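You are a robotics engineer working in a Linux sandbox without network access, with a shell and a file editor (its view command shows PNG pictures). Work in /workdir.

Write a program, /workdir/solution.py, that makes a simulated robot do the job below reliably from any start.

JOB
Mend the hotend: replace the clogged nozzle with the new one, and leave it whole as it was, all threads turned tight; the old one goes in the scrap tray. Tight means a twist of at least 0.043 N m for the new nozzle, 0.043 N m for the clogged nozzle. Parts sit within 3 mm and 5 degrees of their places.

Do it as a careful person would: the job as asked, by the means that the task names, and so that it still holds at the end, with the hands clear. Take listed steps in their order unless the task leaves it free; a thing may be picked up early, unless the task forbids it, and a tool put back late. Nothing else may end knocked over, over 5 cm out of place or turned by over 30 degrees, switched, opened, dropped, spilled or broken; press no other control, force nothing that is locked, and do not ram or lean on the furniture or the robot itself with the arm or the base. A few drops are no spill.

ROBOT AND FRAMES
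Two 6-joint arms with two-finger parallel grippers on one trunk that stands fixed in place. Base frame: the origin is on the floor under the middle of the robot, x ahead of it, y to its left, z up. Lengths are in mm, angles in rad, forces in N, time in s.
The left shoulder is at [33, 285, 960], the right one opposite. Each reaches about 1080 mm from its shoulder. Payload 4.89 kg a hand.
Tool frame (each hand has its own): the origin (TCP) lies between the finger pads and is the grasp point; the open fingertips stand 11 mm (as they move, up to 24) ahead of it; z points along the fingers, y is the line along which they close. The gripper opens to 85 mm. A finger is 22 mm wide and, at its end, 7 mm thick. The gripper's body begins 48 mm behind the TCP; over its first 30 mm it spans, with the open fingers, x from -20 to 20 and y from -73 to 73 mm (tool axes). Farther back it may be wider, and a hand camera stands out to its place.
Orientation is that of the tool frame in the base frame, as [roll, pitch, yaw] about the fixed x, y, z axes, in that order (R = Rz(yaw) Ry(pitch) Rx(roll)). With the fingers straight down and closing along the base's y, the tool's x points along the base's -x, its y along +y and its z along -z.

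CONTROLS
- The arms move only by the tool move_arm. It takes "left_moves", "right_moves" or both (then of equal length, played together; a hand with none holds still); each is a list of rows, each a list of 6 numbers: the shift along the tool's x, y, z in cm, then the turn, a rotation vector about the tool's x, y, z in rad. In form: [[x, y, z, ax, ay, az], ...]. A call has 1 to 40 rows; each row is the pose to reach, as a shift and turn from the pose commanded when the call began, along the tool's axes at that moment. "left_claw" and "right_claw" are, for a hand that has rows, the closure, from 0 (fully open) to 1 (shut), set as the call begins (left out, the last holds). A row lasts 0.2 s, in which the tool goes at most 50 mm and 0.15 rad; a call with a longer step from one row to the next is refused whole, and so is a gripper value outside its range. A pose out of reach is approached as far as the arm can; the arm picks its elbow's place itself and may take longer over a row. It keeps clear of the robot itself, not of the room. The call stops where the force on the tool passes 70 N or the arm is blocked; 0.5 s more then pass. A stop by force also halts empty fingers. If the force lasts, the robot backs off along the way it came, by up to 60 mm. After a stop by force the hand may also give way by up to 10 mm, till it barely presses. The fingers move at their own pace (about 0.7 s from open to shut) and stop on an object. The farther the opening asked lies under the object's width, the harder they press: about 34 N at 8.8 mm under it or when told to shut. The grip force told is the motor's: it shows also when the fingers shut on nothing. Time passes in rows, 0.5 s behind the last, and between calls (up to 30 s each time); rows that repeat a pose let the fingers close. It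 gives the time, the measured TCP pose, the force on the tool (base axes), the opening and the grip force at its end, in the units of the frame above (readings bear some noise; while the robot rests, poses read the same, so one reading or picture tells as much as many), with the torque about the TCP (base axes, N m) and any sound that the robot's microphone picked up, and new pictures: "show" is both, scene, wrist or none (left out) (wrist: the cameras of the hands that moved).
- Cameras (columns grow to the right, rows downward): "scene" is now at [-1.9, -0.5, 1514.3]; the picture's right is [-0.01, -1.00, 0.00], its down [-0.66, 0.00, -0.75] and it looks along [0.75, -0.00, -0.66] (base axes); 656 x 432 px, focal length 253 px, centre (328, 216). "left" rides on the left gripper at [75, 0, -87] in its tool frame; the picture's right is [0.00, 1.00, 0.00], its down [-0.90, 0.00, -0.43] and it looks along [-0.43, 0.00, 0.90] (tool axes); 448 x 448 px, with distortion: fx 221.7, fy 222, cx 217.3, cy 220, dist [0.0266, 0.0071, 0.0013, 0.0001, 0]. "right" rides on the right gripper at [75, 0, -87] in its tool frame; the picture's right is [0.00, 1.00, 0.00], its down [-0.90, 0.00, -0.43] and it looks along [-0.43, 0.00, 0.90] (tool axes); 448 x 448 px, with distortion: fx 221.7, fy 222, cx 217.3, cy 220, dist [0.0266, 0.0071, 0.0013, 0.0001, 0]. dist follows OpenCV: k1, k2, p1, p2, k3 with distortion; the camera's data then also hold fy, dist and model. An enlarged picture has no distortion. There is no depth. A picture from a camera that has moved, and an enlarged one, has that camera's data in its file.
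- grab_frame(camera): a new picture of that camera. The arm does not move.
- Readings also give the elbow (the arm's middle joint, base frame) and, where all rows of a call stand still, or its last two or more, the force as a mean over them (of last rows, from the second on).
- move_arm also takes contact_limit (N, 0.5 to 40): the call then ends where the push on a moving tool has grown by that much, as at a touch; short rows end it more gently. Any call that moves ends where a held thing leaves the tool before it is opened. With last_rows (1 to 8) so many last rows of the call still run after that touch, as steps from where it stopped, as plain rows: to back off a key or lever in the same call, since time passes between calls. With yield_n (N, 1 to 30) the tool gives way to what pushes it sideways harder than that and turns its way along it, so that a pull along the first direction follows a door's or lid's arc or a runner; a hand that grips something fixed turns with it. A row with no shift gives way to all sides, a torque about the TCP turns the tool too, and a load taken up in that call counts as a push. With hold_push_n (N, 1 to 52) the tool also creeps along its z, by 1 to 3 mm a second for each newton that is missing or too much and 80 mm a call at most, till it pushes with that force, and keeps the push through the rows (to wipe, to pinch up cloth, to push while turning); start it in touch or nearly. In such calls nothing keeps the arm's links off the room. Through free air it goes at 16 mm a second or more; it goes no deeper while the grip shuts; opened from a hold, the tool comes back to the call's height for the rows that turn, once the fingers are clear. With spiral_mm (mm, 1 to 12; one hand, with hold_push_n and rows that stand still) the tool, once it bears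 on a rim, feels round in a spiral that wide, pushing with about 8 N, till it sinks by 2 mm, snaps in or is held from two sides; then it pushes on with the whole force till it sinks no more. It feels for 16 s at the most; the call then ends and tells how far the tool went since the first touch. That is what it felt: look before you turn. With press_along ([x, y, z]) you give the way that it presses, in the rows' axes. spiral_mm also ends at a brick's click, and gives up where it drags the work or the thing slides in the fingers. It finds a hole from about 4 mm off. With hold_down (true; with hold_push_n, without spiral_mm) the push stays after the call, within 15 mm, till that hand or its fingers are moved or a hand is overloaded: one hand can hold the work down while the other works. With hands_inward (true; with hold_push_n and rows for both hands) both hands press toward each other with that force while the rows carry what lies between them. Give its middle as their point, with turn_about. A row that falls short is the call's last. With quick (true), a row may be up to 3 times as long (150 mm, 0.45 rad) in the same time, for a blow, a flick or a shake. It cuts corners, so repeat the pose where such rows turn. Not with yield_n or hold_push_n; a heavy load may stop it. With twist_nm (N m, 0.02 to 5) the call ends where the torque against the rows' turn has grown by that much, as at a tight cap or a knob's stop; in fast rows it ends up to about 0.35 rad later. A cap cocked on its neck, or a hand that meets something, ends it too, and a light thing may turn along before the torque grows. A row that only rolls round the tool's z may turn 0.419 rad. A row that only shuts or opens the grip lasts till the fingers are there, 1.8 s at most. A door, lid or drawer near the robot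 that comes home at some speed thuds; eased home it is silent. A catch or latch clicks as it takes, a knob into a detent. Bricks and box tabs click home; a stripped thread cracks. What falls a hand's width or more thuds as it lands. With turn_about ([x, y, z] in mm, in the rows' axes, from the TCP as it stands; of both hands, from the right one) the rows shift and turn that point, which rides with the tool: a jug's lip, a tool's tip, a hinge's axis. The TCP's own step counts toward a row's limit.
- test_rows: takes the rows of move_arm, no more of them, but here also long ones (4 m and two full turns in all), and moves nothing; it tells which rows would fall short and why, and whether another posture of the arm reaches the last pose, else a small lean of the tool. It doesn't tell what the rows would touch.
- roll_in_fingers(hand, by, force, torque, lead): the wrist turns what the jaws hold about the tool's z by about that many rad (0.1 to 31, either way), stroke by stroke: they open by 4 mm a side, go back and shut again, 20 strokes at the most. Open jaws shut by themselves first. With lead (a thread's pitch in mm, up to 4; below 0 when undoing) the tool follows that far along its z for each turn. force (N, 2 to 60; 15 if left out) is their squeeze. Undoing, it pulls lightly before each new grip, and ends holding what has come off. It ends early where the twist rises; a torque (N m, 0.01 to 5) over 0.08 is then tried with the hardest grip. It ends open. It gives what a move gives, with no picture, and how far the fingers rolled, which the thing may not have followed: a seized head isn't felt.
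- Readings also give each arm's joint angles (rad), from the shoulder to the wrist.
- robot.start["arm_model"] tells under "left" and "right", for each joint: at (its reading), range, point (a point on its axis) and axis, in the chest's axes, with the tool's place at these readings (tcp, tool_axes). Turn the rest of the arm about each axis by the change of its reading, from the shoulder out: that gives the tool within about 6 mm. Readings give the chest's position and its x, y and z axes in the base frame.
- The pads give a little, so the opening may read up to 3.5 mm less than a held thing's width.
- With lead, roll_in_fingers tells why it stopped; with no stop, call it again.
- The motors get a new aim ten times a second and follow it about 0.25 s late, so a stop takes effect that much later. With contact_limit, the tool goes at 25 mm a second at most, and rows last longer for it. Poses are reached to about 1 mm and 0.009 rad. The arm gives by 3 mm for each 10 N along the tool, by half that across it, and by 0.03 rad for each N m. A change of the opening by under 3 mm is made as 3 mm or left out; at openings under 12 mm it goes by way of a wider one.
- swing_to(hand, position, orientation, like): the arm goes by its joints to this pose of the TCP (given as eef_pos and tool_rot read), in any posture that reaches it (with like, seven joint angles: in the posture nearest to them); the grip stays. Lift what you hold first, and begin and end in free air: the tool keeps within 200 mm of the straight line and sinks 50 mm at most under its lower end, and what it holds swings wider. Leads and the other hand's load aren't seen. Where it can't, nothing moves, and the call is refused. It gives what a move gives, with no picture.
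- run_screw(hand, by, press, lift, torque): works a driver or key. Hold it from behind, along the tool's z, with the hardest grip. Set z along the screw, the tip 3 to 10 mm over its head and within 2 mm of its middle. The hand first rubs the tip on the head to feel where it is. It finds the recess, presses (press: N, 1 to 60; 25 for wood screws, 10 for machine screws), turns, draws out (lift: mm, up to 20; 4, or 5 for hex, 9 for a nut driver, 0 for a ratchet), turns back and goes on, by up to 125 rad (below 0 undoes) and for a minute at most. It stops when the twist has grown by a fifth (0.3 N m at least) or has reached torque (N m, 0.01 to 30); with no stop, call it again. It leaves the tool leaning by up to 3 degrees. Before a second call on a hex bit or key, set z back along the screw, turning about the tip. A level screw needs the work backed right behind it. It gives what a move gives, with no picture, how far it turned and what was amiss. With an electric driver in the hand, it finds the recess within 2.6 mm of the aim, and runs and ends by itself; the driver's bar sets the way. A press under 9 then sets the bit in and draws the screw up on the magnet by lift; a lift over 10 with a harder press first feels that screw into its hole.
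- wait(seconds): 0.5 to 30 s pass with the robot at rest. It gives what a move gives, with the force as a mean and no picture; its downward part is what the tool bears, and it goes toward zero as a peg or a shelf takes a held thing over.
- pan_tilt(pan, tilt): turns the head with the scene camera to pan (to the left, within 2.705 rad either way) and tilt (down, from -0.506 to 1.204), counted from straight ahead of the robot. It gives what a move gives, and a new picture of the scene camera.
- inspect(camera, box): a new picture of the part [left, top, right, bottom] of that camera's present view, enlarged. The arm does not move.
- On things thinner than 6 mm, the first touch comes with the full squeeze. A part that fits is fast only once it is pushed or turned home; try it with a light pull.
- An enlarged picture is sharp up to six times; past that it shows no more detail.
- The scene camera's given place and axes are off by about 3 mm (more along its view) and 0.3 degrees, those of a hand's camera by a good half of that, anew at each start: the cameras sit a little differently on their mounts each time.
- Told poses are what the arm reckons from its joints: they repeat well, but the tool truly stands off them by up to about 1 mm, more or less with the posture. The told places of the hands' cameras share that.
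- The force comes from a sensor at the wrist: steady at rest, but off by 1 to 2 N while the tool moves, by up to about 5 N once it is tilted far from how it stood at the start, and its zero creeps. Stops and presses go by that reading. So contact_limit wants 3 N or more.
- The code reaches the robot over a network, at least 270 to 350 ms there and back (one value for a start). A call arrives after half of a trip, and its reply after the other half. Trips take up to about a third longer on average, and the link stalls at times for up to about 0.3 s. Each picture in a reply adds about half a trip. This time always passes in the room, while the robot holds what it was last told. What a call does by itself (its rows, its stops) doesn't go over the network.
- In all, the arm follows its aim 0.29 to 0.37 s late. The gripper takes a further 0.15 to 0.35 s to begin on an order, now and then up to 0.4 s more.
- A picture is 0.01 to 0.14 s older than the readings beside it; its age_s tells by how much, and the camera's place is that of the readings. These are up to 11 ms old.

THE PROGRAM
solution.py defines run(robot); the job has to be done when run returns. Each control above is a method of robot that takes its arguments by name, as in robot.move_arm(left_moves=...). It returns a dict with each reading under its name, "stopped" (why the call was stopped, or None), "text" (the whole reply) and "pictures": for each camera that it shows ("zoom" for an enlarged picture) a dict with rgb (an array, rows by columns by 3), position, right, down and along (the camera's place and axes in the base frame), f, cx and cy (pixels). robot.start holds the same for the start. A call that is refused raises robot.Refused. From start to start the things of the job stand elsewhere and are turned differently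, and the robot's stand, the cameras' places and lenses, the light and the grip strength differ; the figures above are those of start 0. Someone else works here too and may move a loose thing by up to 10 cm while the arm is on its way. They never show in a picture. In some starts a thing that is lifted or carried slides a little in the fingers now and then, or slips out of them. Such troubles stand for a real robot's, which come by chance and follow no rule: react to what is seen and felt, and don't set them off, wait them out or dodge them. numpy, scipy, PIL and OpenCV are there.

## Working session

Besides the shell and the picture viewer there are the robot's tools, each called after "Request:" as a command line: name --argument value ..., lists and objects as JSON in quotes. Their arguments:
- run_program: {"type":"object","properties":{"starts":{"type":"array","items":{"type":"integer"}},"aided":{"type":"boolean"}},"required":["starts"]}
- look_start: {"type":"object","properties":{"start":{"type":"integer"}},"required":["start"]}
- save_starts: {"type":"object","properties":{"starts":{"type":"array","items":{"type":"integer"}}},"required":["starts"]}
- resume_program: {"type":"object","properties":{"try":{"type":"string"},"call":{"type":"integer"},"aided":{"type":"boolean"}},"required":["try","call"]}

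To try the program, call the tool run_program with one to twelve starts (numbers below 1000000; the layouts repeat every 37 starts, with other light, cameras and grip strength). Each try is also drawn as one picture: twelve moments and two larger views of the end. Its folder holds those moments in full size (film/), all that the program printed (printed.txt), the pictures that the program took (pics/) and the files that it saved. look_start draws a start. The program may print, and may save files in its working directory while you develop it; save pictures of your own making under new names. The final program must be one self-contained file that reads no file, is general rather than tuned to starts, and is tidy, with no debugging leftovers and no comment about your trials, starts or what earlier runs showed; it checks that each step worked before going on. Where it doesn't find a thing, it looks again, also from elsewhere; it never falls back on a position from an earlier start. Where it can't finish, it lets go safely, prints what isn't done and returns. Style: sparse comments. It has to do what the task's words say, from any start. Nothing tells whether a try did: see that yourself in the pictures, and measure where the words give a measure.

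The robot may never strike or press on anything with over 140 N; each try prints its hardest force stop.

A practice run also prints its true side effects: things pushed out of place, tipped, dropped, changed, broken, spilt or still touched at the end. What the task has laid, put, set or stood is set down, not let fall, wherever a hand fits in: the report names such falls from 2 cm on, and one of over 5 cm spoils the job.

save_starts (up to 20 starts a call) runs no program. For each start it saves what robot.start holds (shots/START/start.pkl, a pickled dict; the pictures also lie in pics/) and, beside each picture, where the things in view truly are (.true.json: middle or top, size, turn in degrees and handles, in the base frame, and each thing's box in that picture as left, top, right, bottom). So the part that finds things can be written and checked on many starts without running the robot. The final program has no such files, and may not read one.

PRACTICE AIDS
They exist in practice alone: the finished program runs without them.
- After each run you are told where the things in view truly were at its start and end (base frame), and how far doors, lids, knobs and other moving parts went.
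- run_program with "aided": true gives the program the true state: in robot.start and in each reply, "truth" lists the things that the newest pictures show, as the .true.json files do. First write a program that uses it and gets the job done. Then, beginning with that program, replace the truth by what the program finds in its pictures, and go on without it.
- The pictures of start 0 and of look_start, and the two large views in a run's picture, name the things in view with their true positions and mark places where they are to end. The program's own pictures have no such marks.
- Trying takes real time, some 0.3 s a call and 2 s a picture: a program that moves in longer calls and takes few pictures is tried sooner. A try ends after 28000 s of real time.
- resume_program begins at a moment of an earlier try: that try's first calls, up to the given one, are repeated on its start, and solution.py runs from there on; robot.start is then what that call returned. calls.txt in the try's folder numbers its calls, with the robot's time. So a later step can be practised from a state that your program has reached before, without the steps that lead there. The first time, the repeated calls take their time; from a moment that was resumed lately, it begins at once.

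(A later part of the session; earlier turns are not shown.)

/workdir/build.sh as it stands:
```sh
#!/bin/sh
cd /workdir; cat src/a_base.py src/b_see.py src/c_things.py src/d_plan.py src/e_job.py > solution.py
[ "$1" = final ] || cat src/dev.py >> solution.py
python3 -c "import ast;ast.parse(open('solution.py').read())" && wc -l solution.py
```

View /tmp/m.png

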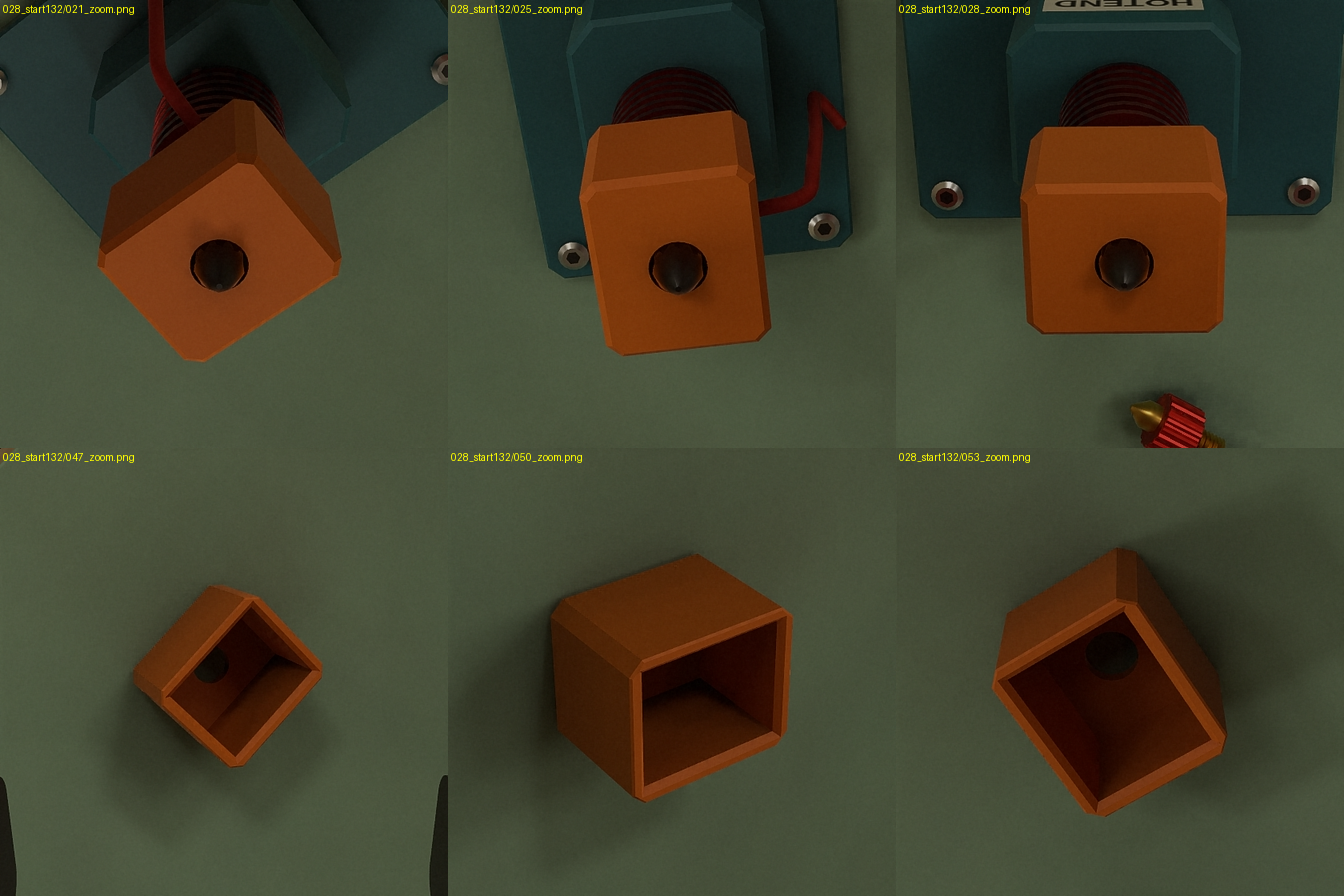

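```bash
cd /workdir; ./build.sh final; grep -nE "open\(|pickle|truth|import |log\(|print\(" solution.py; grep -n "#" solution.py | grep -v "^.*# ----" | cut -c1-130; sed -n '/    def carry(/,/    def lay_out/p' solution.py | head -52; sed -n '/    def fetch_new/,/    def sight_nozzle/p' solution.py; tail -42 solution.py
```

```text
1513 solution.py
2:import itertools
3:from collections import Counter
4:from operator import itemgetter
5:from typing import NamedTuple
7:import cv2
8:import numpy as np
9:from scipy.ndimage import map_coordinates
10:from scipy.spatial.transform import Rotation
343:        u, v = np.log(self.planes[::2] / self.planes[1])
629:    face = np.log(sample(view.planes[0], view.project(sock @ lathe((10.25, 5.5), (10.25, 7))), 1))
1485:                print(f'{step.__name__}: {trouble}')
1509:        print('Not done: ' + '; '.join(undone) if undone else 'The hotend is mended.')
462:# The sock's frame: its middle, y along its longer side, z toward its closed top.
469:# The hotend's frame: on the table under the nozzle, x toward the wire.
478:# A nozzle's frame: the middle of the knurled collar, z toward the tube.
486:# The tray's frame: on the table under its middle, x along its longer side.
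638:    pose: Pose  # in the tool frame
639:    limits: np.ndarray  # its box in the tool frame
640:    rests: list  # tool poses that set it down on the origin
641:    release: float  # the opening that frees it
646:    place: float  # along the nozzle
647:    yaw: float  # from square across it
648:    shift: float  # of the pads' middle
650:    tilt: float  # about the line of closing
654:# Leaning by 45 degrees, a quarter turn of the hand stands the nozzle on its tube.
852:    # Moving
909:    # Looking
1133:    # Taking and putting down
1248:    # The steps
    def carry(self, hand, places, accept=lambda place: True):
        """Bring the load over the first of the places that the hand can serve. Gives the pose to set it down with."""
        obstacles, load = self.obstacles(hand), hand.load
        for margin, place, rest in itertools.product((10, 4), places, load.rests):
            goal = place @ rest
            if (leeway(hand, obstacles, goal, load.release, place.p[2]) > margin and accept(place)
                    and (rows := route(hand, obstacles, goal + UP * 35))):
                self.move(hand, rows)
                return goal
        return None

    def set_down(self, hand, goal):
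        if not goal:
            raise Trouble('there is no place to put it down')
        self.lower(hand, goal, 10)
        self.note(hand.load.name, self.let_go(hand))
        self.shift(hand, UP * 45)

    def pinches(self, nozzle, hands, choices, margin):
        """The better first, ways to take a nozzle: the hand, the pinch and the height to which the pads come down."""
        bench, found = self.bench, []
        floor = nozzle.p[2] - COLLAR_HALF if stands(nozzle) else bench.floor(nozzle.p)
        obstacles = bench.obstacles(clear_of=nozzle @ box([0], [0], (-6, 6, 20)))
        levels = {floor, max(floor, bench.level + PLATE_TOP)}
        for hand, level, (rank, pinch) in itertools.product(hands, levels, enumerate(choices)):
            pose = pinch_pose(pinch, nozzle, level)
            gap = leeway(hand, obstacles, pose, pinch.opening, level) if pose else -np.inf
            if gap > margin and closes_freely(obstacles, pose, pinch.opening, nozzle, level):
                drawbacks = sum((rank / len(choices), level > floor, hand is self.left, self.tried[pinch] / 2))
                found.append((3 * drawbacks - min(gap, 6), (hand, pinch, level)))
        return [way for _, way in sorted(found, key=first)]

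    def hover(self, nozzle, ways):
        """Bring a hand over the nozzle for the first of the ways that it can get to. Gives that way, or None."""
        for hand, pinch, floor in ways[:20]:
            self.park(self.other(hand))
            obstacles, over = self.obstacles(hand), pinch_pose(pinch, nozzle, floor) + UP * 38
            opening = max(pinch.opening, 40 if clearance(obstacles, over, hand_limits(40)) > 3 else 0)
            if rows := route(hand, obstacles, over, opening):
                self.move(hand, rows, opening)
                return hand, pinch, floor
        return None

    def pinch(self, kind, nozzle, hand, pinch, floor):
        """Take a nozzle from right above. Tells whether it was still there."""
        hidden = self.bench.things().hide(hand.pose @ hand.mount.p, nozzle @ box([0], [0], (-6, 0, 6))).any()
        seen = nozzle if hidden else self.nozzle_near(hand, kind, nozzle, 32)
        if not seen or abs((seen @ [(0, 0, 0), (0, 0, 20)] - nozzle @ [(0, 0, 0), (0, 0, 20)])[:, :2]).max() > 5:
            return False
        self.tried[pinch] += 1
        goal = pinch_pose(pinch, seen, floor) or pinch_pose(pinch, nozzle, floor)
        hand.grip(pinch.opening)
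    def fetch_new(self):
        """Get the new nozzle into the right hand, leaning for insertion. Gives its pose in the tool frame."""
        for _ in range(6):
            if hand := self.holder('new'):
                self.lay_out(hand)
            nozzle = self.spot_nozzle('new')
            ways = [] if stands(nozzle) else self.pinches(nozzle, [self.right], FOR_INSERTION, 2)
            if not (way := self.hover(nozzle, ways)):
                self.take_any_way('new', nozzle)
            elif self.pinch('new', nozzle, *way):
                return self.right.load.pose
        raise Trouble('the new nozzle cannot be taken')

    def sight_nozzle(self, held):
                hand.line(hand.pose + UP * 40, step=6, contact_limit=12)

    def attempt(self, step, tries=6):
        """Tells whether the step worked out in the end."""
        for n in range(tries):
            try:
                if n:
                    self.recover()
                if n in (2, 4) and self.views:
                    self.survey()
                step()
                return True
            except (Trouble, self.robot.Refused, ValueError, IndexError) as trouble:
                print(f'{step.__name__}: {trouble}')
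        return False

    def free_hands(self):
        for hand in self.hands:
            if hand.load and hand.load.name == 'sock':
                self.put_sock_aside()
            elif hand.load:
                self.lay_out(hand)
            self.park(hand)

    def run(self):
        steps = [(self.find_bench, 'find the hotend'),
                 (self.take_sock_off, 'take the sock off'),
                 (self.remove_clogged, 'unscrew the clogged nozzle and lay it in the scrap tray'),
                 (self.fit_new, 'screw the new nozzle in tight'),
                 (self.put_sock_on, 'put the sock back on')]
        while steps and self.attempt(steps[0][0]):
            del steps[0]
        undone = [what for _, what in steps]
        if undone:
            self.attempt(self.recover, 1)
        if not self.attempt(self.free_hands):
            undone.append('clear the hands')
        print('Not done: ' + '; '.join(undone) if undone else 'The hotend is mended.')


def run(robot):
    Job(robot).run()
```

Request:
run_program --starts '[296,297,298,299,300,301,302,303,304,305,306,307]'

```text
start 296: the program ran to its end; ended at 524 s after 118 calls; force stops 0; side effects: none; picture: runs/031_start296/film.png
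truly, at the start (base frame, mm): silicone sock middle [823.0, -52.0, 811.0], turned -90.0 degrees; scrap top [943.0, -156.0, 744.0], turned -92.0 degrees
truly, at the end (base frame, mm): new nozzle middle [823.0, -52.0, 807.0], turned 159.0 degrees; silicone sock middle [823.0, -52.0, 811.0], turned -90.0 degrees; scrap top [943.0, -156.0, 744.0], turned -92.0 degrees; brown mailer front wall middle [703.0, -582.0, 741.0], turned to 0.0 degrees (shut 90.0, open 0.0); brown mailer left front ear middle [704.0, -474.0, 741.0], turned to -0.0 degrees (shut 90.0, open 0.0); brown mailer right front ear middle [704.0, -690.0, 741.0], turned to -0.0 degrees (shut 90.0, open 0.0); brown mailer middle [784.0, -582.0, 741.0], turned -90.0 degrees; brown mailer left outer wall middle [784.0, -464.0, 741.0], turned to -0.0 degrees (shut 90.0, open 0.0); brown mailer right outer wall middle [784.0, -700.0, 741.0], turned to -0.0 degrees (shut 90.0, open 0.0); brown mailer left wall top middle [784.0, -432.0, 741.0], turned to 0.0 degrees (shut 90.0, open 0.0); brown mailer right wall top middle [784.0, -732.0, 741.0], turned to 0.0 degrees (shut 90.0, open 0.0); brown mailer left inner wall middle [784.0, -400.0, 741.0], turned to 0.0 degrees (shut 90.0, open 0.0)
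truly, parts that move: brown mailer front wall turns from 90 (shut) to 0 (open) degrees: 0 at the start, 0 to 0 on the way, 0 at the end; brown mailer left front ear turns from 90 (shut) to 0 (open) degrees: -0 at the start, -0 to -0 on the way, -0 at the end; brown mailer right front ear turns from 90 (shut) to 0 (open) degrees: -0 at the start, -0 to -0 on the way, -0 at the end; brown mailer left outer wall turns from 90 (shut) to 0 (open) degrees: -0 at the start, -0 to -0 on the way, -0 at the end; brown mailer right outer wall turns from 90 (shut) to 0 (open) degrees: -0 at the start, -0 to -0 on the way, -0 at the end; brown mailer right wall top turns from 90 (shut) to 0 (open) degrees: 0 at the start, 0 to 0 on the way, 0 at the end; brown mailer left inner wall turns from 90 (shut) to 0 (open) degrees: 0 at the start, 0 to 0 on the way, 0 at the end; brown mailer left back ear turns from 90 (shut) to 0 (open) degrees: 0 at the start, 0 to 0 on the way, 0 at the end
The hotend is mended.

start 297: the program ran to its end; ended at 449 s after 106 calls; force stops 0; side effects: none; picture: runs/031_start297/film.png
truly, at the start (base frame, mm): new nozzle middle [1006.0, 69.0, 746.0], turned 155.0 degrees; silicone sock middle [823.0, -152.0, 811.0], turned -90.0 degrees; scrap top [953.0, -292.0, 744.0], turned -114.0 degrees; bearing pack middle [783.0, -402.0, 748.0], turned -6.0 degrees; brown mailer left inner wall middle [784.0, -500.0, 741.0], turned to 0.0 degrees (shut 90.0, open 0.0); brown mailer left front ear middle [704.0, -574.0, 741.0], turned to -0.0 degrees (shut 90.0, open 0.0); brown mailer left wall top middle [784.0, -532.0, 741.0], turned to 0.0 degrees (shut 90.0, open 0.0); brown mailer left outer wall middle [784.0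, -564.0, 741.0], turned to -0.0 degrees (shut 90.0, open 0.0)
truly, at the end (base frame, mm): new nozzle middle [1097.0, 27.0, 747.0], turned 112.0 degrees; silicone sock middle [745.0, -268.0, 750.0], turned -90.0 degrees; scrap top [953.0, -292.0, 744.0], turned -114.0 degrees; brown mailer left front ear middle [704.0, -574.0, 741.0], turned to -0.0 degrees (shut 90.0, open 0.0); brown mailer front wall middle [703.0, -682.0, 741.0], turned to 0.0 degrees (shut 90.0, open 0.0); brown mailer left outer wall middle [784.0, -564.0, 741.0], turned to -0.0 degrees (shut 90.0, open 0.0); brown mailer left wall top middle [784.0, -532.0, 741.0], turned to 0.0 degrees (shut 90.0, open 0.0); brown mailer left inner wall middle [784.0, -500.0, 741.0], turned to 0.0 degrees (shut 90.0, open 0.0); brown mailer right front ear middle [704.0, -790.0, 741.0], turned to -0.0 degrees (shut 90.0, open 0.0); brown mailer middle [784.0, -682.0, 741.0], turned -90.0 degrees; bearing pack middle [783.0, -402.0, 748.0], turned -6.0 degrees
truly, parts that move: brown mailer left inner wall turns from 90 (shut) to 0 (open) degrees: 0 at the start, 0 to 0 on the way, 0 at the end; brown mailer left front ear turns from 90 (shut) to 0 (open) degrees: -0 at the start, -0 to -0 on the way, -0 at the end; brown mailer left wall top turns from 90 (shut) to 0 (open) degrees: 0 at the start, 0 to 0 on the way, 0 at the end; brown mailer left outer wall turns from 90 (shut) to 0 (open) degrees: -0 at the start, -0 to -0 on the way, -0 at the end; brown mailer front wall turns from 90 (shut) to 0 (open) degrees: 0 at the start, 0 to 0 on the way, 0 at the end; brown mailer right front ear turns from 90 (shut) to 0 (open) degrees: -0 at the start, -0 to -0 on the way, -0 at the end; brown mailer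 left back ear turns from 90 (shut) to 0 (open) degrees: 0 at the start, 0 to 0 on the way, 0 at the end; brown mailer left lid wing turns from 90 (shut) to 0 (open) degrees: 0 at the start, 0 to 0 on the way, 0 at the end
fit_new: the fingers have no room at the new nozzle
fit_new: the fingers have no room at the new nozzle
fit_new: the fingers have no room at the new nozzle
fit_new: the fingers have no room at the new nozzle
fit_new: the fingers have no room at the new nozzle
fit_new: the fingers have no room at the new nozzle
Not done: screw the new nozzle in tight; put the sock back on

start 298: the program ran to its end; ended at 609 s after 137 calls; force stops 0; side effects: none; picture: runs/031_start298/film.png
truly, at the start (base frame, mm): new nozzle middle [900.0, 158.0, 746.0], turned 111.0 degrees; silicone sock middle [823.0, -52.0, 811.0], turned -90.0 degrees; scrap top [906.0, -3.0, 744.0], turned 103.0 degrees; bearing pack middle [783.0, -302.0, 748.0], turned -6.0 degrees
truly, at the end (base frame, mm): new nozzle middle [823.0, -52.0, 807.0], turned -88.0 degrees; silicone sock middle [823.0, -52.0, 811.0], turned -90.0 degrees; clogged nozzle middle [899.0, -7.0, 751.0], turned 137.0 degrees; scrap top [906.0, -3.0, 744.0], turned 103.0 degrees; brown mailer front wall middle [703.0, -582.0, 741.0], turned to 0.0 degrees (shut 90.0, open 0.0); brown mailer left front ear middle [704.0, -474.0, 741.0], turned to -0.0 degrees (shut 90.0, open 0.0); brown mailer right front ear middle [704.0, -690.0, 741.0], turned to -0.0 degrees (shut 90.0, open 0.0); brown mailer middle [784.0, -582.0, 741.0], turned -90.0 degrees; brown mailer left outer wall middle [784.0, -464.0, 741.0], turned to -0.0 degrees (shut 90.0, open 0.0); brown mailer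 right outer wall middle [784.0, -700.0, 741.0], turned to -0.0 degrees (shut 90.0, open 0.0); brown mailer left wall top middle [784.0, -432.0, 741.0], turned to 0.0 degrees (shut 90.0, open 0.0); brown mailer right wall top middle [784.0, -732.0, 741.0], turned to 0.0 degrees (shut 90.0, open 0.0); brown mailer left inner wall middle [784.0, -400.0, 741.0], turned to 0.0 degrees (shut 90.0, open 0.0)
truly, parts that move: brown mailer front wall turns from 90 (shut) to 0 (open) degrees: 0 at the start, 0 to 0 on the way, 0 at the end; brown mailer left front ear turns from 90 (shut) to 0 (open) degrees: -0 at the start, -0 to -0 on the way, -0 at the end; brown mailer right front ear turns from 90 (shut) to 0 (open) degrees: -0 at the start, -0 to -0 on the way, -0 at the end; brown mailer left outer wall turns from 90 (shut) to 0 (open) degrees: -0 at the start, -0 to -0 on the way, -0 at the end; brown mailer right outer wall turns from 90 (shut) to 0 (open) degrees: -0 at the start, -0 to -0 on the way, -0 at the end; brown mailer left wall top turns from 90 (shut) to 0 (open) degrees: 0 at the start, 0 to 0 on the way, 0 at the end; brown mailer right wall top turns from 90 (shut) to 0 (open) degrees: 0 at the start, 0 to 0 on the way, 0 at the end; brown mailer left inner wall turns from 90 (shut) to 0 (open) degrees: 0 at the start, 0 to 0 on the way, 0 at the end
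fit_new: the new nozzle was not taken
The hotend is mended.

start 299: the program ran to its end; ended at 504 s after 103 calls; force stops 0; side effects: none; picture: runs/031_start299/film.png
truly, at the start (base frame, mm): new nozzle middle [676.0, -245.0, 746.0], turned 21.0 degrees; silicone sock middle [773.0, -152.0, 811.0], turned -90.0 degrees; scrap top [882.0, -27.0, 744.0], turned -80.0 degrees; bearing pack middle [733.0, -402.0, 748.0], turned -6.0 degrees; brown mailer left inner wall middle [734.0, -500.0, 741.0], turned to 0.0 degrees (shut 90.0, open 0.0); brown mailer left front ear middle [654.0, -574.0, 741.0], turned to -0.0 degrees (shut 90.0, open 0.0); brown mailer left wall top middle [734.0, -532.0, 741.0], turned to 0.0 degrees (shut 90.0, open 0.0); brown mailer left outer wall middle [734.0, -564.0, 741.0], turned to -0.0 degrees (shut 90.0, open 0.0); brown mailer left back ear middle [814.0, -574.0, 741.0], turned to 0.0 degrees (shut 90.0, open 0.0); brown mailer front wall middle [653.0, -682.0, 741.0], turned to 0.0 degrees (shut 90.0, open 0.0); brown mailer middle [734.0, -682.0, 741.0], turned -90.0 degrees; brown mailer left lid wing middle [896.0, -584.0, 741.0], turned to 0.0 degrees (shut 90.0, open 0.0); brown mailer back wall middle [816.0, -682.0, 741.0], turned to -0.0 degrees (shut 90.0, open 0.0)
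truly, at the end (base frame, mm): new nozzle middle [773.0, -152.0, 807.0], turned -143.0 degrees; silicone sock middle [773.0, -152.0, 811.0], turned -90.0 degrees; scrap top [882.0, -27.0, 744.0], turned -80.0 degrees; brown mailer left front ear middle [654.0, -574.0, 741.0], turned to -0.0 degrees (shut 90.0, open 0.0); brown mailer front wall middle [653.0, -682.0, 741.0], turned to 0.0 degrees (shut 90.0, open 0.0); brown mailer left outer wall middle [734.0, -564.0, 741.0], turned to -0.0 degrees (shut 90.0, open 0.0); brown mailer left wall top middle [734.0, -532.0, 741.0], turned to 0.0 degrees (shut 90.0, open 0.0); brown mailer left inner wall middle [734.0, -500.0, 741.0], turned to 0.0 degrees (shut 90.0, open 0.0); brown mailer middle [734.0, -682.0, 741.0], turned -90.0 degrees; brown mailer right front ear middle [654.0, -790.0, 741.0], turned to -0.0 degrees (shut 90.0, open 0.0); bearing pack middle [733.0, -402.0, 748.0], turned -6.0 degrees; brown mailer left back ear middle [814.0, -574.0, 741.0], turned to 0.0 degrees (shut 90.0, open 0.0); brown mailer right outer wall middle [734.0, -800.0, 741.0], turned to -0.0 degrees (shut 90.0, open 0.0); brown mailer back wall middle [816.0, -682.0, 741.0], turned to -0.0 degrees (shut 90.0, open 0.0)
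truly, parts that move: brown mailer left inner wall turns from 90 (shut) to 0 (open) degrees: 0 at the start, 0 to 0 on the way, 0 at the end; brown mailer left front ear turns from 90 (shut) to 0 (open) degrees: -0 at the start, -0 to -0 on the way, -0 at the end; brown mailer left wall top turns from 90 (shut) to 0 (open) degrees: 0 at the start, 0 to 0 on the way, 0 at the end; brown mailer left outer wall turns from 90 (shut) to 0 (open) degrees: -0 at the start, -0 to -0 on the way, -0 at the end; brown mailer left back ear turns from 90 (shut) to 0 (open) degrees: 0 at the start, 0 to 0 on the way, 0 at the end; brown mailer front wall turns from 90 (shut) to 0 (open) degrees: 0 at the start, 0 to 0 on the way, 0 at the end; brown mailer left lid wing turns from 90 (shut) to 0 (open) degrees: 0 at the start, 0 to 0 on the way, 0 at the end; brown mailer back wall turns from 90 (shut) to 0 (open) degrees: -0 at the start, -0 to -0 on the way, -0 at the end
The hotend is mended.

start 300: the program ran to its end; ended at 534 s after 119 calls; force stops 0; side effects: none; picture: runs/031_start300/film.png
truly, at the start (base frame, mm): new nozzle middle [887.0, -15.0, 746.0], turned 150.0 degrees; silicone sock middle [773.0, -102.0, 811.0], turned -90.0 degrees; clogged nozzle middle [773.0, -102.0, 807.0], turned -90.0 degrees; scrap top [904.0, -209.0, 744.0], turned -92.0 degrees; bearing pack middle [733.0, -352.0, 748.0], turned -6.0 degrees; brown mailer left inner wall middle [734.0, -450.0, 741.0], turned to 0.0 degrees (shut 90.0, open 0.0); brown mailer left wall top middle [734.0, -482.0, 741.0], turned to 0.0 degrees (shut 90.0, open 0.0); brown mailer left outer wall middle [734.0, -514.0, 741.0], turned to -0.0 degrees (shut 90.0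, open 0.0); brown mailer left front ear middle [654.0, -524.0, 741.0], turned to -0.0 degrees (shut 90.0, open 0.0); brown mailer left back ear middle [814.0, -524.0, 741.0], turned to 0.0 degrees (shut 90.0, open 0.0); brown mailer front wall middle [653.0, -632.0, 741.0], turned to 0.0 degrees (shut 90.0, open 0.0); brown mailer middle [734.0, -632.0, 741.0], turned -90.0 degrees; scrap tray middle [904.0, -209.0, 751.0], turned -92.0 degrees; brown mailer left lid wing middle [896.0, -534.0, 741.0], turned to 0.0 degrees (shut 90.0, open 0.0); brown mailer back wall middle [816.0, -632.0, 741.0], turned to -0.0 degrees (shut 90.0, open 0.0); brown mailer lid middle [895.0, -632.0, 741.0], turned to -0.0 degrees (shut 90.0, open 0.0)
truly, at the end (base frame, mm): new nozzle middle [773.0, -102.0, 807.0], turned -136.0 degrees; silicone sock middle [773.0, -102.0, 811.0], turned -90.0 degrees; scrap top [904.0, -209.0, 744.0], turned -92.0 degrees; brown mailer left front ear middle [654.0, -524.0, 741.0], turned to -0.0 degrees (shut 90.0, open 0.0); brown mailer front wall middle [653.0, -632.0, 741.0], turned to 0.0 degrees (shut 90.0, open 0.0); brown mailer right front ear middle [654.0, -740.0, 741.0], turned to -0.0 degrees (shut 90.0, open 0.0); brown mailer left outer wall middle [734.0, -514.0, 741.0], turned to -0.0 degrees (shut 90.0, open 0.0); brown mailer middle [734.0, -632.0, 741.0], turned -90.0 degrees; brown mailer left wall top middle [734.0, -482.0, 741.0], turned to 0.0 degrees (shut 90.0, open 0.0); brown mailer left inner wall middle [734.0, -450.0, 741.0], turned to 0.0 degrees (shut 90.0, open 0.0); brown mailer right outer wall middle [734.0, -750.0, 741.0], turned to -0.0 degrees (shut 90.0, open 0.0); bearing pack middle [733.0, -352.0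, 748.0], turned -6.0 degrees; brown mailer left back ear middle [814.0, -524.0, 741.0], turned to 0.0 degrees (shut 90.0, open 0.0); brown mailer back wall middle [816.0, -632.0, 741.0], turned to -0.0 degrees (shut 90.0, open 0.0); brown mailer right inner wall middle [734.0, -814.0, 741.0], turned to 0.0 degrees (shut 90.0, open 0.0)
truly, parts that move: brown mailer left inner wall turns from 90 (shut) to 0 (open) degrees: 0 at the start, 0 to 0 on the way, 0 at the end; brown mailer left wall top turns from 90 (shut) to 0 (open) degrees: 0 at the start, 0 to 0 on the way, 0 at the end; brown mailer left outer wall turns from 90 (shut) to 0 (open) degrees: -0 at the start, -0 to -0 on the way, -0 at the end; brown mailer left front ear turns from 90 (shut) to 0 (open) degrees: -0 at the start, -0 to -0 on the way, -0 at the end; brown mailer left back ear turns from 90 (shut) to 0 (open) degrees: 0 at the start, 0 to 0 on the way, 0 at the end; brown mailer front wall turns from 90 (shut) to 0 (open) degrees: 0 at the start, 0 to 0 on the way, 0 at the end; brown mailer left lid wing turns from 90 (shut) to 0 (open) degrees: 0 at the start, 0 to 0 on the way, 0 at the end; brown mailer back wall turns from 90 (shut) to 0 (open) degrees: -0 at the start, -0 to -0 on the way, -0 at the end
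The hotend is mended.

start 301: the program ran to its end; ended at 508 s after 102 calls; force stops 0; side effects: none; picture: runs/031_start301/film.png
truly, at the start (base frame, mm): new nozzle middle [762.0, -163.0, 746.0], turned -14.0 degrees; silicone sock middle [773.0, -52.0, 811.0], turned -90.0 degrees; scrap top [894.0, -82.0, 744.0], turned 93.0 degrees; brown mailer left front ear middle [654.0, -474.0, 741.0], turned to -0.0 degrees (shut 90.0, open 0.0); brown mailer left outer wall middle [734.0, -464.0, 741.0], turned to -0.0 degrees (shut 90.0, open 0.0); brown mailer left wall top middle [734.0, -432.0, 741.0], turned to 0.0 degrees (shut 90.0, open 0.0); brown mailer left inner wall middle [734.0, -400.0, 741.0], turned to 0.0 degrees (shut 90.0, open 0.0); brown mailer front wall middle [653.0, -582.0, 741.0], turned to 0.0 degrees (shut 90.0, open 0.0); brown mailer middle [734.0, -582.0, 741.0], turned -90.0 degrees; bearing pack middle [733.0, -302.0, 748.0], turned -6.0 degrees; brown mailer left back ear middle [814.0, -474.0, 741.0], turned to 0.0 degrees (shut 90.0, open 0.0); brown mailer back wall middle [816.0, -582.0, 741.0], turned to -0.0 degrees (shut 90.0, open 0.0); brown mailer left lid wing middle [896.0, -484.0, 741.0], turned to 0.0 degrees (shut 90.0, open 0.0); brown mailer right front ear middle [654.0, -690.0, 741.0], turned to -0.0 degrees (shut 90.0, open 0.0); brown mailer right outer wall middle [734.0, -700.0, 741.0], turned to -0.0 degrees (shut 90.0, open 0.0); brown mailer lid middle [895.0, -582.0, 741.0], turned to -0.0 degrees (shut 90.0, open 0.0)
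truly, at the end (base frame, mm): new nozzle middle [773.0, -52.0, 807.0], turned -140.0 degrees; silicone sock middle [773.0, -52.0, 811.0], turned -90.0 degrees; scrap top [894.0, -82.0, 744.0], turned 93.0 degrees; brown mailer front wall middle [653.0, -582.0, 741.0], turned to 0.0 degrees (shut 90.0, open 0.0); brown mailer left front ear middle [654.0, -474.0, 741.0], turned to -0.0 degrees (shut 90.0, open 0.0); brown mailer right front ear middle [654.0, -690.0, 741.0], turned to -0.0 degrees (shut 90.0, open 0.0); brown mailer middle [734.0, -582.0, 741.0], turned -90.0 degrees; brown mailer left outer wall middle [734.0, -464.0, 741.0], turned to -0.0 degrees (shut 90.0, open 0.0); brown mailer right outer wall middle [734.0, -700.0, 741.0], turned to -0.0 degrees (shut 90.0, open 0.0); brown mailer left wall top middle [734.0, -432.0, 741.0], turned to 0.0 degrees (shut 90.0, open 0.0); brown mailer right wall top middle [734.0, -732.0, 741.0], turned to 0.0 degrees (shut 90.0, open 0.0); brown mailer left inner wall middle [734.0, -400.0, 741.0], turned to 0.0 degrees (shut 90.0, open 0.0); brown mailer right inner wall middle [734.0, -764.0, 741.0], turned to 0.0 degrees (shut 90.0, open 0.0); brown mailer back wall middle [816.0, -582.0, 741.0], turned to -0.0 degrees (shut 90.0, open 0.0); brown mailer left back ear middle [814.0, -474.0, 741.0], turned to 0.0 degrees (shut 90.0, open 0.0)
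truly, parts that move: brown mailer left front ear turns from 90 (shut) to 0 (open) degrees: -0 at the start, -0 to -0 on the way, -0 at the end; brown mailer left outer wall turns from 90 (shut) to 0 (open) degrees: -0 at the start, -0 to -0 on the way, -0 at the end; brown mailer left wall top turns from 90 (shut) to 0 (open) degrees: 0 at the start, 0 to 0 on the way, 0 at the end; brown mailer left inner wall turns from 90 (shut) to 0 (open) degrees: 0 at the start, 0 to 0 on the way, 0 at the end; brown mailer front wall turns from 90 (shut) to 0 (open) degrees: 0 at the start, 0 to 0 on the way, 0 at the end; brown mailer left back ear turns from 90 (shut) to 0 (open) degrees: 0 at the start, 0 to 0 on the way, 0 at the end; brown mailer back wall turns from 90 (shut) to 0 (open) degrees: -0 at the start, -0 to -0 on the way, -0 at the end; brown mailer left lid wing turns from 90 (shut) to 0 (open) degrees: 0 at the start, 0 to 0 on the way, 0 at the end
The hotend is mended.

start 302: the program ran to its end; ended at 556 s after 118 calls; force stops 0; side effects: none; picture: runs/031_start302/film.png
truly, at the start (base frame, mm): new nozzle middle [685.0, 110.0, 746.0], turned 99.0 degrees; silicone sock middle [773.0, -102.0, 811.0], turned -90.0 degrees; scrap top [850.0, -148.0, 744.0], turned -103.0 degrees; bearing pack middle [733.0, -352.0, 748.0], turned -6.0 degrees; brown mailer left front ear middle [654.0, -524.0, 741.0], turned to -0.0 degrees (shut 90.0, open 0.0); brown mailer left inner wall middle [734.0, -450.0, 741.0], turned to 0.0 degrees (shut 90.0, open 0.0); brown mailer left wall top middle [734.0, -482.0, 741.0], turned to 0.0 degrees (shut 90.0, open 0.0); brown mailer left outer wall middle [734.0, -514.0, 741.0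], turned to -0.0 degrees (shut 90.0, open 0.0); brown mailer front wall middle [653.0, -632.0, 741.0], turned to 0.0 degrees (shut 90.0, open 0.0)
truly, at the end (base frame, mm): new nozzle middle [773.0, -102.0, 807.0], turned 90.0 degrees; silicone sock middle [773.0, -102.0, 811.0], turned -90.0 degrees; clogged nozzle middle [838.0, -159.0, 751.0], turned 132.0 degrees; scrap top [850.0, -148.0, 744.0], turned -103.0 degrees; brown mailer left front ear middle [654.0, -524.0, 741.0], turned to -0.0 degrees (shut 90.0, open 0.0); brown mailer front wall middle [653.0, -632.0, 741.0], turned to 0.0 degrees (shut 90.0, open 0.0); brown mailer right front ear middle [654.0, -740.0, 741.0], turned to -0.0 degrees (shut 90.0, open 0.0); brown mailer left outer wall middle [734.0, -514.0, 741.0], turned to -0.0 degrees (shut 90.0, open 0.0); brown mailer middle [734.0, -632.0, 741.0], turned -90.0 degrees; brown mailer left wall top middle [734.0, -482.0, 741.0], turned to 0.0 degrees (shut 90.0, open 0.0); brown mailer left inner wall middle [734.0, -450.0, 741.0], turned to 0.0 degrees (shut 90.0, open 0.0); brown mailer right outer wall middle [734.0, -750.0, 741.0], turned to -0.0 degrees (shut 90.0, open 0.0); bearing pack middle [733.0, -352.0, 748.0], turned -6.0 degrees; brown mailer right wall top middle [734.0, -782.0, 741.0], turned to 0.0 degrees (shut 90.0, open 0.0); brown mailer left back ear middle [814.0, -524.0, 741.0], turned to 0.0 degrees (shut 90.0, open 0.0); brown mailer back wall middle [816.0, -632.0, 741.0], turned to -0.0 degrees (shut 90.0, open 0.0)
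truly, parts that move: brown mailer left front ear turns from 90 (shut) to 0 (open) degrees: -0 at the start, -0 to -0 on the way, -0 at the end; brown mailer left inner wall turns from 90 (shut) to 0 (open) degrees: 0 at the start, 0 to 0 on the way, 0 at the end; brown mailer left wall top turns from 90 (shut) to 0 (open) degrees: 0 at the start, 0 to 0 on the way, 0 at the end; brown mailer left outer wall turns from 90 (shut) to 0 (open) degrees: -0 at the start, -0 to -0 on the way, -0 at the end; brown mailer front wall turns from 90 (shut) to 0 (open) degrees: 0 at the start, 0 to 0 on the way, 0 at the end; brown mailer right front ear turns from 90 (shut) to 0 (open) degrees: -0 at the start, -0 to -0 on the way, -0 at the end; brown mailer right outer wall turns from 90 (shut) to 0 (open) degrees: -0 at the start, -0 to -0 on the way, -0 at the end; brown mailer right wall top turns from 90 (shut) to 0 (open) degrees: 0 at the start, 0 to 0 on the way, 0 at the end
The hotend is mended.

start 303: the program ran to its end; ended at 550 s after 123 calls; force stops 0; side effects: none; picture: runs/031_start303/film.png
truly, at the start (base frame, mm): silicone sock middle [823.0, -52.0, 811.0], turned -90.0 degrees; scrap top [949.0, -227.0, 744.0], turned -115.0 degrees; brown mailer left front ear middle [704.0, -474.0, 741.0], turned to -0.0 degrees (shut 90.0, open 0.0); bearing pack middle [783.0, -302.0, 748.0], turned -6.0 degrees; brown mailer left inner wall middle [784.0, -400.0, 741.0], turned to 0.0 degrees (shut 90.0, open 0.0); brown mailer left wall top middle [784.0, -432.0, 741.0], turned to 0.0 degrees (shut 90.0, open 0.0); brown mailer left outer wall middle [784.0, -464.0, 741.0], turned to -0.0 degrees (shut 90.0, open 0.0);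 brown mailer front wall middle [703.0, -582.0, 741.0], turned to 0.0 degrees (shut 90.0, open 0.0)
truly, at the end (base frame, mm): new nozzle middle [823.0, -52.0, 807.0], turned -155.0 degrees; silicone sock middle [823.0, -52.0, 811.0], turned -90.0 degrees; scrap top [949.0, -227.0, 744.0], turned -115.0 degrees; brown mailer front wall middle [703.0, -582.0, 741.0], turned to 0.0 degrees (shut 90.0, open 0.0); brown mailer left front ear middle [704.0, -474.0, 741.0], turned to -0.0 degrees (shut 90.0, open 0.0); brown mailer right front ear middle [704.0, -690.0, 741.0], turned to -0.0 degrees (shut 90.0, open 0.0); brown mailer middle [784.0, -582.0, 741.0], turned -90.0 degrees; brown mailer left outer wall middle [784.0, -464.0, 741.0], turned to -0.0 degrees (shut 90.0, open 0.0); brown mailer right outer wall middle [784.0, -700.0, 741.0], turned to -0.0 degrees (shut 90.0, open 0.0); brown mailer left wall top middle [784.0, -432.0, 741.0], turned to 0.0 degrees (shut 90.0, open 0.0); brown mailer right wall top middle [784.0, -732.0, 741.0], turned to 0.0 degrees (shut 90.0, open 0.0); brown mailer left inner wall middle [784.0, -400.0, 741.0], turned to 0.0 degrees (shut 90.0, open 0.0)
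truly, parts that move: brown mailer left front ear turns from 90 (shut) to 0 (open) degrees: -0 at the start, -0 to -0 on the way, -0 at the end; brown mailer left inner wall turns from 90 (shut) to 0 (open) degrees: 0 at the start, 0 to 0 on the way, 0 at the end; brown mailer left wall top turns from 90 (shut) to 0 (open) degrees: 0 at the start, 0 to 0 on the way, 0 at the end; brown mailer left outer wall turns from 90 (shut) to 0 (open) degrees: -0 at the start, -0 to -0 on the way, -0 at the end; brown mailer front wall turns from 90 (shut) to 0 (open) degrees: 0 at the start, 0 to 0 on the way, 0 at the end; brown mailer right front ear turns from 90 (shut) to 0 (open) degrees: -0 at the start, -0 to -0 on the way, -0 at the end; brown mailer right outer wall turns from 90 (shut) to 0 (open) degrees: -0 at the start, -0 to -0 on the way, -0 at the end; brown mailer right wall top turns from 90 (shut) to 0 (open) degrees: 0 at the start, 0 to 0 on the way, 0 at the end
The hotend is mended.

start 304: the program ran to its end; ended at 548 s after 118 calls; force stops 0; side effects: none; picture: runs/031_start304/film.png
truly, at the start (base frame, mm): new nozzle middle [907.0, -121.0, 746.0], turned 151.0 degrees; silicone sock middle [823.0, -52.0, 811.0], turned -90.0 degrees; scrap top [929.0, -236.0, 744.0], turned -89.0 degrees; bearing pack middle [783.0, -302.0, 748.0], turned -6.0 degrees; brown mailer left front ear middle [704.0, -474.0, 741.0], turned to -0.0 degrees (shut 90.0, open 0.0); brown mailer left inner wall middle [784.0, -400.0, 741.0], turned to 0.0 degrees (shut 90.0, open 0.0); brown mailer left wall top middle [784.0, -432.0, 741.0], turned to 0.0 degrees (shut 90.0, open 0.0); brown mailer left outer wall middle [784.0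, -464.0, 741.0], turned to -0.0 degrees (shut 90.0, open 0.0)
truly, at the end (base frame, mm): new nozzle middle [823.0, -52.0, 807.0], turned -178.0 degrees; silicone sock middle [823.0, -52.0, 811.0], turned -90.0 degrees; scrap top [929.0, -236.0, 744.0], turned -89.0 degrees; brown mailer front wall middle [703.0, -582.0, 741.0], turned to 0.0 degrees (shut 90.0, open 0.0); brown mailer left front ear middle [704.0, -474.0, 741.0], turned to -0.0 degrees (shut 90.0, open 0.0); brown mailer right front ear middle [704.0, -690.0, 741.0], turned to -0.0 degrees (shut 90.0, open 0.0); brown mailer middle [784.0, -582.0, 741.0], turned -90.0 degrees; brown mailer left outer wall middle [784.0, -464.0, 741.0], turned to -0.0 degrees (shut 90.0, open 0.0); brown mailer right outer wall middle [784.0, -700.0, 741.0], turned to -0.0 degrees (shut 90.0, open 0.0); brown mailer left wall top middle [784.0, -432.0, 741.0], turned to 0.0 degrees (shut 90.0, open 0.0); brown mailer right wall top middle [784.0, -732.0, 741.0], turned to 0.0 degrees (shut 90.0, open 0.0); brown mailer left inner wall middle [784.0, -400.0, 741.0], turned to 0.0 degrees (shut 90.0, open 0.0)
truly, parts that move: brown mailer left front ear turns from 90 (shut) to 0 (open) degrees: -0 at the start, -0 to -0 on the way, -0 at the end; brown mailer left inner wall turns from 90 (shut) to 0 (open) degrees: 0 at the start, 0 to 0 on the way, 0 at the end; brown mailer left wall top turns from 90 (shut) to 0 (open) degrees: 0 at the start, 0 to 0 on the way, 0 at the end; brown mailer left outer wall turns from 90 (shut) to 0 (open) degrees: -0 at the start, -0 to -0 on the way, -0 at the end; brown mailer front wall turns from 90 (shut) to 0 (open) degrees: 0 at the start, 0 to 0 on the way, 0 at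 the end; brown mailer right front ear turns from 90 (shut) to 0 (open) degrees: -0 at the start, -0 to -0 on the way, -0 at the end; brown mailer right outer wall turns from 90 (shut) to 0 (open) degrees: -0 at the start, -0 to -0 on the way, -0 at the end; brown mailer right wall top turns from 90 (shut) to 0 (open) degrees: 0 at the start, 0 to 0 on the way, 0 at the end
The hotend is mended.

start 305: the program ran to its end; ended at 514 s after 113 calls; force stops 0; side effects: none; picture: runs/031_start305/film.png
truly, at the start (base frame, mm): new nozzle middle [792.0, -227.0, 746.0], turned -87.0 degrees; silicone sock middle [773.0, -52.0, 811.0], turned -90.0 degrees; scrap top [904.0, -242.0, 744.0], turned -78.0 degrees; brown mailer left front ear middle [654.0, -474.0, 741.0], turned to -0.0 degrees (shut 90.0, open 0.0); brown mailer left wall top middle [734.0, -432.0, 741.0], turned to 0.0 degrees (shut 90.0, open 0.0); brown mailer left outer wall middle [734.0, -464.0, 741.0], turned to -0.0 degrees (shut 90.0, open 0.0); brown mailer left inner wall middle [734.0, -400.0, 741.0], turned to 0.0 degrees (shut 90.0, open 0.0); brown mailer front wall middle [653.0, -582.0, 741.0], turned to 0.0 degrees (shut 90.0, open 0.0); bearing pack middle [733.0, -302.0, 748.0], turned -6.0 degrees; brown mailer middle [734.0, -582.0, 741.0], turned -90.0 degrees; brown mailer left back ear middle [814.0, -474.0, 741.0], turned to 0.0 degrees (shut 90.0, open 0.0); brown mailer back wall middle [816.0, -582.0, 741.0], turned to -0.0 degrees (shut 90.0, open 0.0); brown mailer right front ear middle [654.0, -690.0, 741.0], turned to -0.0 degrees (shut 90.0, open 0.0); brown mailer right outer wall middle [734.0, -700.0, 741.0], turned to -0.0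 degrees (shut 90.0, open 0.0); brown mailer left lid wing middle [896.0, -484.0, 741.0], turned to 0.0 degrees (shut 90.0, open 0.0); brown mailer right wall top middle [734.0, -732.0, 741.0], turned to 0.0 degrees (shut 90.0, open 0.0)
truly, at the end (base frame, mm): new nozzle middle [773.0, -52.0, 807.0], turned -138.0 degrees; silicone sock middle [773.0, -52.0, 811.0], turned -90.0 degrees; scrap top [904.0, -242.0, 744.0], turned -78.0 degrees; brown mailer front wall middle [653.0, -582.0, 741.0], turned to 0.0 degrees (shut 90.0, open 0.0); brown mailer left front ear middle [654.0, -474.0, 741.0], turned to -0.0 degrees (shut 90.0, open 0.0); brown mailer right front ear middle [654.0, -690.0, 741.0], turned to -0.0 degrees (shut 90.0, open 0.0); brown mailer middle [734.0, -582.0, 741.0], turned -90.0 degrees; brown mailer left outer wall middle [734.0, -464.0, 741.0], turned to -0.0 degrees (shut 90.0, open 0.0); brown mailer right outer wall middle [734.0, -700.0, 741.0], turned to -0.0 degrees (shut 90.0, open 0.0); brown mailer left wall top middle [734.0, -432.0, 741.0], turned to 0.0 degrees (shut 90.0, open 0.0); brown mailer right wall top middle [734.0, -732.0, 741.0], turned to 0.0 degrees (shut 90.0, open 0.0); brown mailer left inner wall middle [734.0, -400.0, 741.0], turned to 0.0 degrees (shut 90.0, open 0.0); brown mailer right inner wall middle [734.0, -764.0, 741.0], turned to 0.0 degrees (shut 90.0, open 0.0); brown mailer back wall middle [816.0, -582.0, 741.0], turned to -0.0 degrees (shut 90.0, open 0.0); brown mailer left back ear middle [814.0, -474.0, 741.0], turned to 0.0 degrees (shut 90.0, open 0.0)
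truly, parts that move: brown mailer left front ear turns from 90 (shut) to 0 (open) degrees: -0 at the start, -0 to -0 on the way, -0 at the end; brown mailer left wall top turns from 90 (shut) to 0 (open) degrees: 0 at the start, 0 to 0 on the way, 0 at the end; brown mailer left outer wall turns from 90 (shut) to 0 (open) degrees: -0 at the start, -0 to -0 on the way, -0 at the end; brown mailer left inner wall turns from 90 (shut) to 0 (open) degrees: 0 at the start, 0 to 0 on the way, 0 at the end; brown mailer front wall turns from 90 (shut) to 0 (open) degrees: 0 at the start, 0 to 0 on the way, 0 at the end; brown mailer left back ear turns from 90 (shut) to 0 (open) degrees: 0 at the start, 0 to 0 on the way, 0 at the end; brown mailer back wall turns from 90 (shut) to 0 (open) degrees: -0 at the start, -0 to -0 on the way, -0 at the end; brown mailer right front ear turns from 90 (shut) to 0 (open) degrees: -0 at the start, -0 to -0 on the way, -0 at the end
put_sock_on: the sock was not taken
The hotend is mended.

start 306: the program ran to its end; ended at 496 s after 103 calls; force stops 0; side effects: none; picture: runs/031_start306/film.png
truly, at the start (base frame, mm): new nozzle middle [685.0, 85.0, 746.0], turned -22.0 degrees; silicone sock middle [823.0, -52.0, 811.0], turned -90.0 degrees; scrap top [922.0, -40.0, 744.0], turned 20.0 degrees; bearing pack middle [783.0, -302.0, 748.0], turned -6.0 degrees; brown mailer left front ear middle [704.0, -474.0, 741.0], turned to -0.0 degrees (shut 90.0, open 0.0); brown mailer left inner wall middle [784.0, -400.0, 741.0], turned to 0.0 degrees (shut 90.0, open 0.0); brown mailer left wall top middle [784.0, -432.0, 741.0], turned to 0.0 degrees (shut 90.0, open 0.0); brown mailer left outer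 wall middle [784.0, -464.0, 741.0], turned to -0.0 degrees (shut 90.0, open 0.0)
truly, at the end (base frame, mm): new nozzle middle [823.0, -52.0, 807.0], turned -147.0 degrees; silicone sock middle [823.0, -52.0, 811.0], turned -90.0 degrees; clogged nozzle middle [911.0, -53.0, 751.0], turned 135.0 degrees; scrap top [922.0, -40.0, 744.0], turned 20.0 degrees; brown mailer front wall middle [703.0, -582.0, 741.0], turned to 0.0 degrees (shut 90.0, open 0.0); brown mailer left front ear middle [704.0, -474.0, 741.0], turned to -0.0 degrees (shut 90.0, open 0.0); brown mailer right front ear middle [704.0, -690.0, 741.0], turned to -0.0 degrees (shut 90.0, open 0.0); brown mailer middle [784.0, -582.0, 741.0], turned -90.0 degrees; brown mailer left outer wall middle [784.0, -464.0, 741.0], turned to -0.0 degrees (shut 90.0, open 0.0); brown mailer right outer wall middle [784.0, -700.0, 741.0], turned to -0.0 degrees (shut 90.0, open 0.0); brown mailer left wall top middle [784.0, -432.0, 741.0], turned to 0.0 degrees (shut 90.0, open 0.0); brown mailer right wall top middle [784.0, -732.0, 741.0], turned to 0.0 degrees (shut 90.0, open 0.0); brown mailer left inner wall middle [784.0, -400.0, 741.0], turned to 0.0 degrees (shut 90.0, open 0.0)
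truly, parts that move: brown mailer left front ear turns from 90 (shut) to 0 (open) degrees: -0 at the start, -0 to -0 on the way, -0 at the end; brown mailer left inner wall turns from 90 (shut) to 0 (open) degrees: 0 at the start, 0 to 0 on the way, 0 at the end; brown mailer left wall top turns from 90 (shut) to 0 (open) degrees: 0 at the start, 0 to 0 on the way, 0 at the end; brown mailer left outer wall turns from 90 (shut) to 0 (open) degrees: -0 at the start, -0 to -0 on the way, -0 at the end; brown mailer front wall turns from 90 (shut) to 0 (open) degrees: 0 at the start, 0 to 0 on the way, 0 at the end; brown mailer right front ear turns from 90 (shut) to 0 (open) degrees: -0 at the start, -0 to -0 on the way, -0 at the end; brown mailer right outer wall turns from 90 (shut) to 0 (open) degrees: -0 at the start, -0 to -0 on the way, -0 at the end; brown mailer right wall top turns from 90 (shut) to 0 (open) degrees: 0 at the start, 0 to 0 on the way, 0 at the end
The hotend is mended.

start 307: the program ran to its end; ended at 529 s after 117 calls; force stops 0; side effects: none; picture: runs/031_start307/film.png
truly, at the start (base frame, mm): new nozzle middle [672.0, -193.0, 746.0], turned -178.0 degrees; silicone sock middle [773.0, -152.0, 811.0], turned -90.0 degrees; scrap top [881.0, -236.0, 744.0], turned 102.0 degrees; bearing pack middle [733.0, -402.0, 748.0], turned -6.0 degrees; brown mailer left front ear middle [654.0, -574.0, 741.0], turned to -0.0 degrees (shut 90.0, open 0.0); brown mailer left inner wall middle [734.0, -500.0, 741.0], turned to 0.0 degrees (shut 90.0, open 0.0); brown mailer left wall top middle [734.0, -532.0, 741.0], turned to 0.0 degrees (shut 90.0, open 0.0); brown mailer left outer wall middle [734.0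, -564.0, 741.0], turned to -0.0 degrees (shut 90.0, open 0.0)
truly, at the end (base frame, mm): new nozzle middle [773.0, -152.0, 807.0], turned -138.0 degrees; silicone sock middle [773.0, -152.0, 811.0], turned -90.0 degrees; scrap top [881.0, -236.0, 744.0], turned 102.0 degrees; brown mailer left front ear middle [654.0, -574.0, 741.0], turned to -0.0 degrees (shut 90.0, open 0.0); brown mailer front wall middle [653.0, -682.0, 741.0], turned to 0.0 degrees (shut 90.0, open 0.0); brown mailer left outer wall middle [734.0, -564.0, 741.0], turned to -0.0 degrees (shut 90.0, open 0.0); brown mailer left wall top middle [734.0, -532.0, 741.0], turned to 0.0 degrees (shut 90.0, open 0.0); brown mailer left inner wall middle [734.0, -500.0, 741.0], turned to 0.0 degrees (shut 90.0, open 0.0); brown mailer middle [734.0, -682.0, 741.0], turned -90.0 degrees; brown mailer right front ear middle [654.0, -790.0, 741.0], turned to -0.0 degrees (shut 90.0, open 0.0); bearing pack middle [733.0, -402.0, 748.0], turned -6.0 degrees; brown mailer left back ear middle [814.0, -574.0, 741.0], turned to 0.0 degrees (shut 90.0, open 0.0); brown mailer right outer wall middle [734.0, -800.0, 741.0], turned to -0.0 degrees (shut 90.0, open 0.0)
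truly, parts that move: brown mailer left front ear turns from 90 (shut) to 0 (open) degrees: -0 at the start, -0 to -0 on the way, -0 at the end; brown mailer left inner wall turns from 90 (shut) to 0 (open) degrees: 0 at the start, 0 to 0 on the way, 0 at the end; brown mailer left wall top turns from 90 (shut) to 0 (open) degrees: 0 at the start, 0 to 0 on the way, 0 at the end; brown mailer left outer wall turns from 90 (shut) to 0 (open) degrees: -0 at the start, -0 to -0 on the way, -0 at the end; brown mailer front wall turns from 90 (shut) to 0 (open) degrees: 0 at the start, 0 to 0 on the way, 0 at the end; brown mailer right front ear turns from 90 (shut) to 0 (open) degrees: -0 at the start, -0 to -0 on the way, -0 at the end; brown mailer left back ear turns from 90 (shut) to 0 (open) degrees: 0 at the start, 0 to 0 on the way, 0 at the end; brown mailer right outer wall turns from 90 (shut) to 0 (open) degrees: -0 at the start, -0 to -0 on the way, -0 at the end
The hotend is mended.
```

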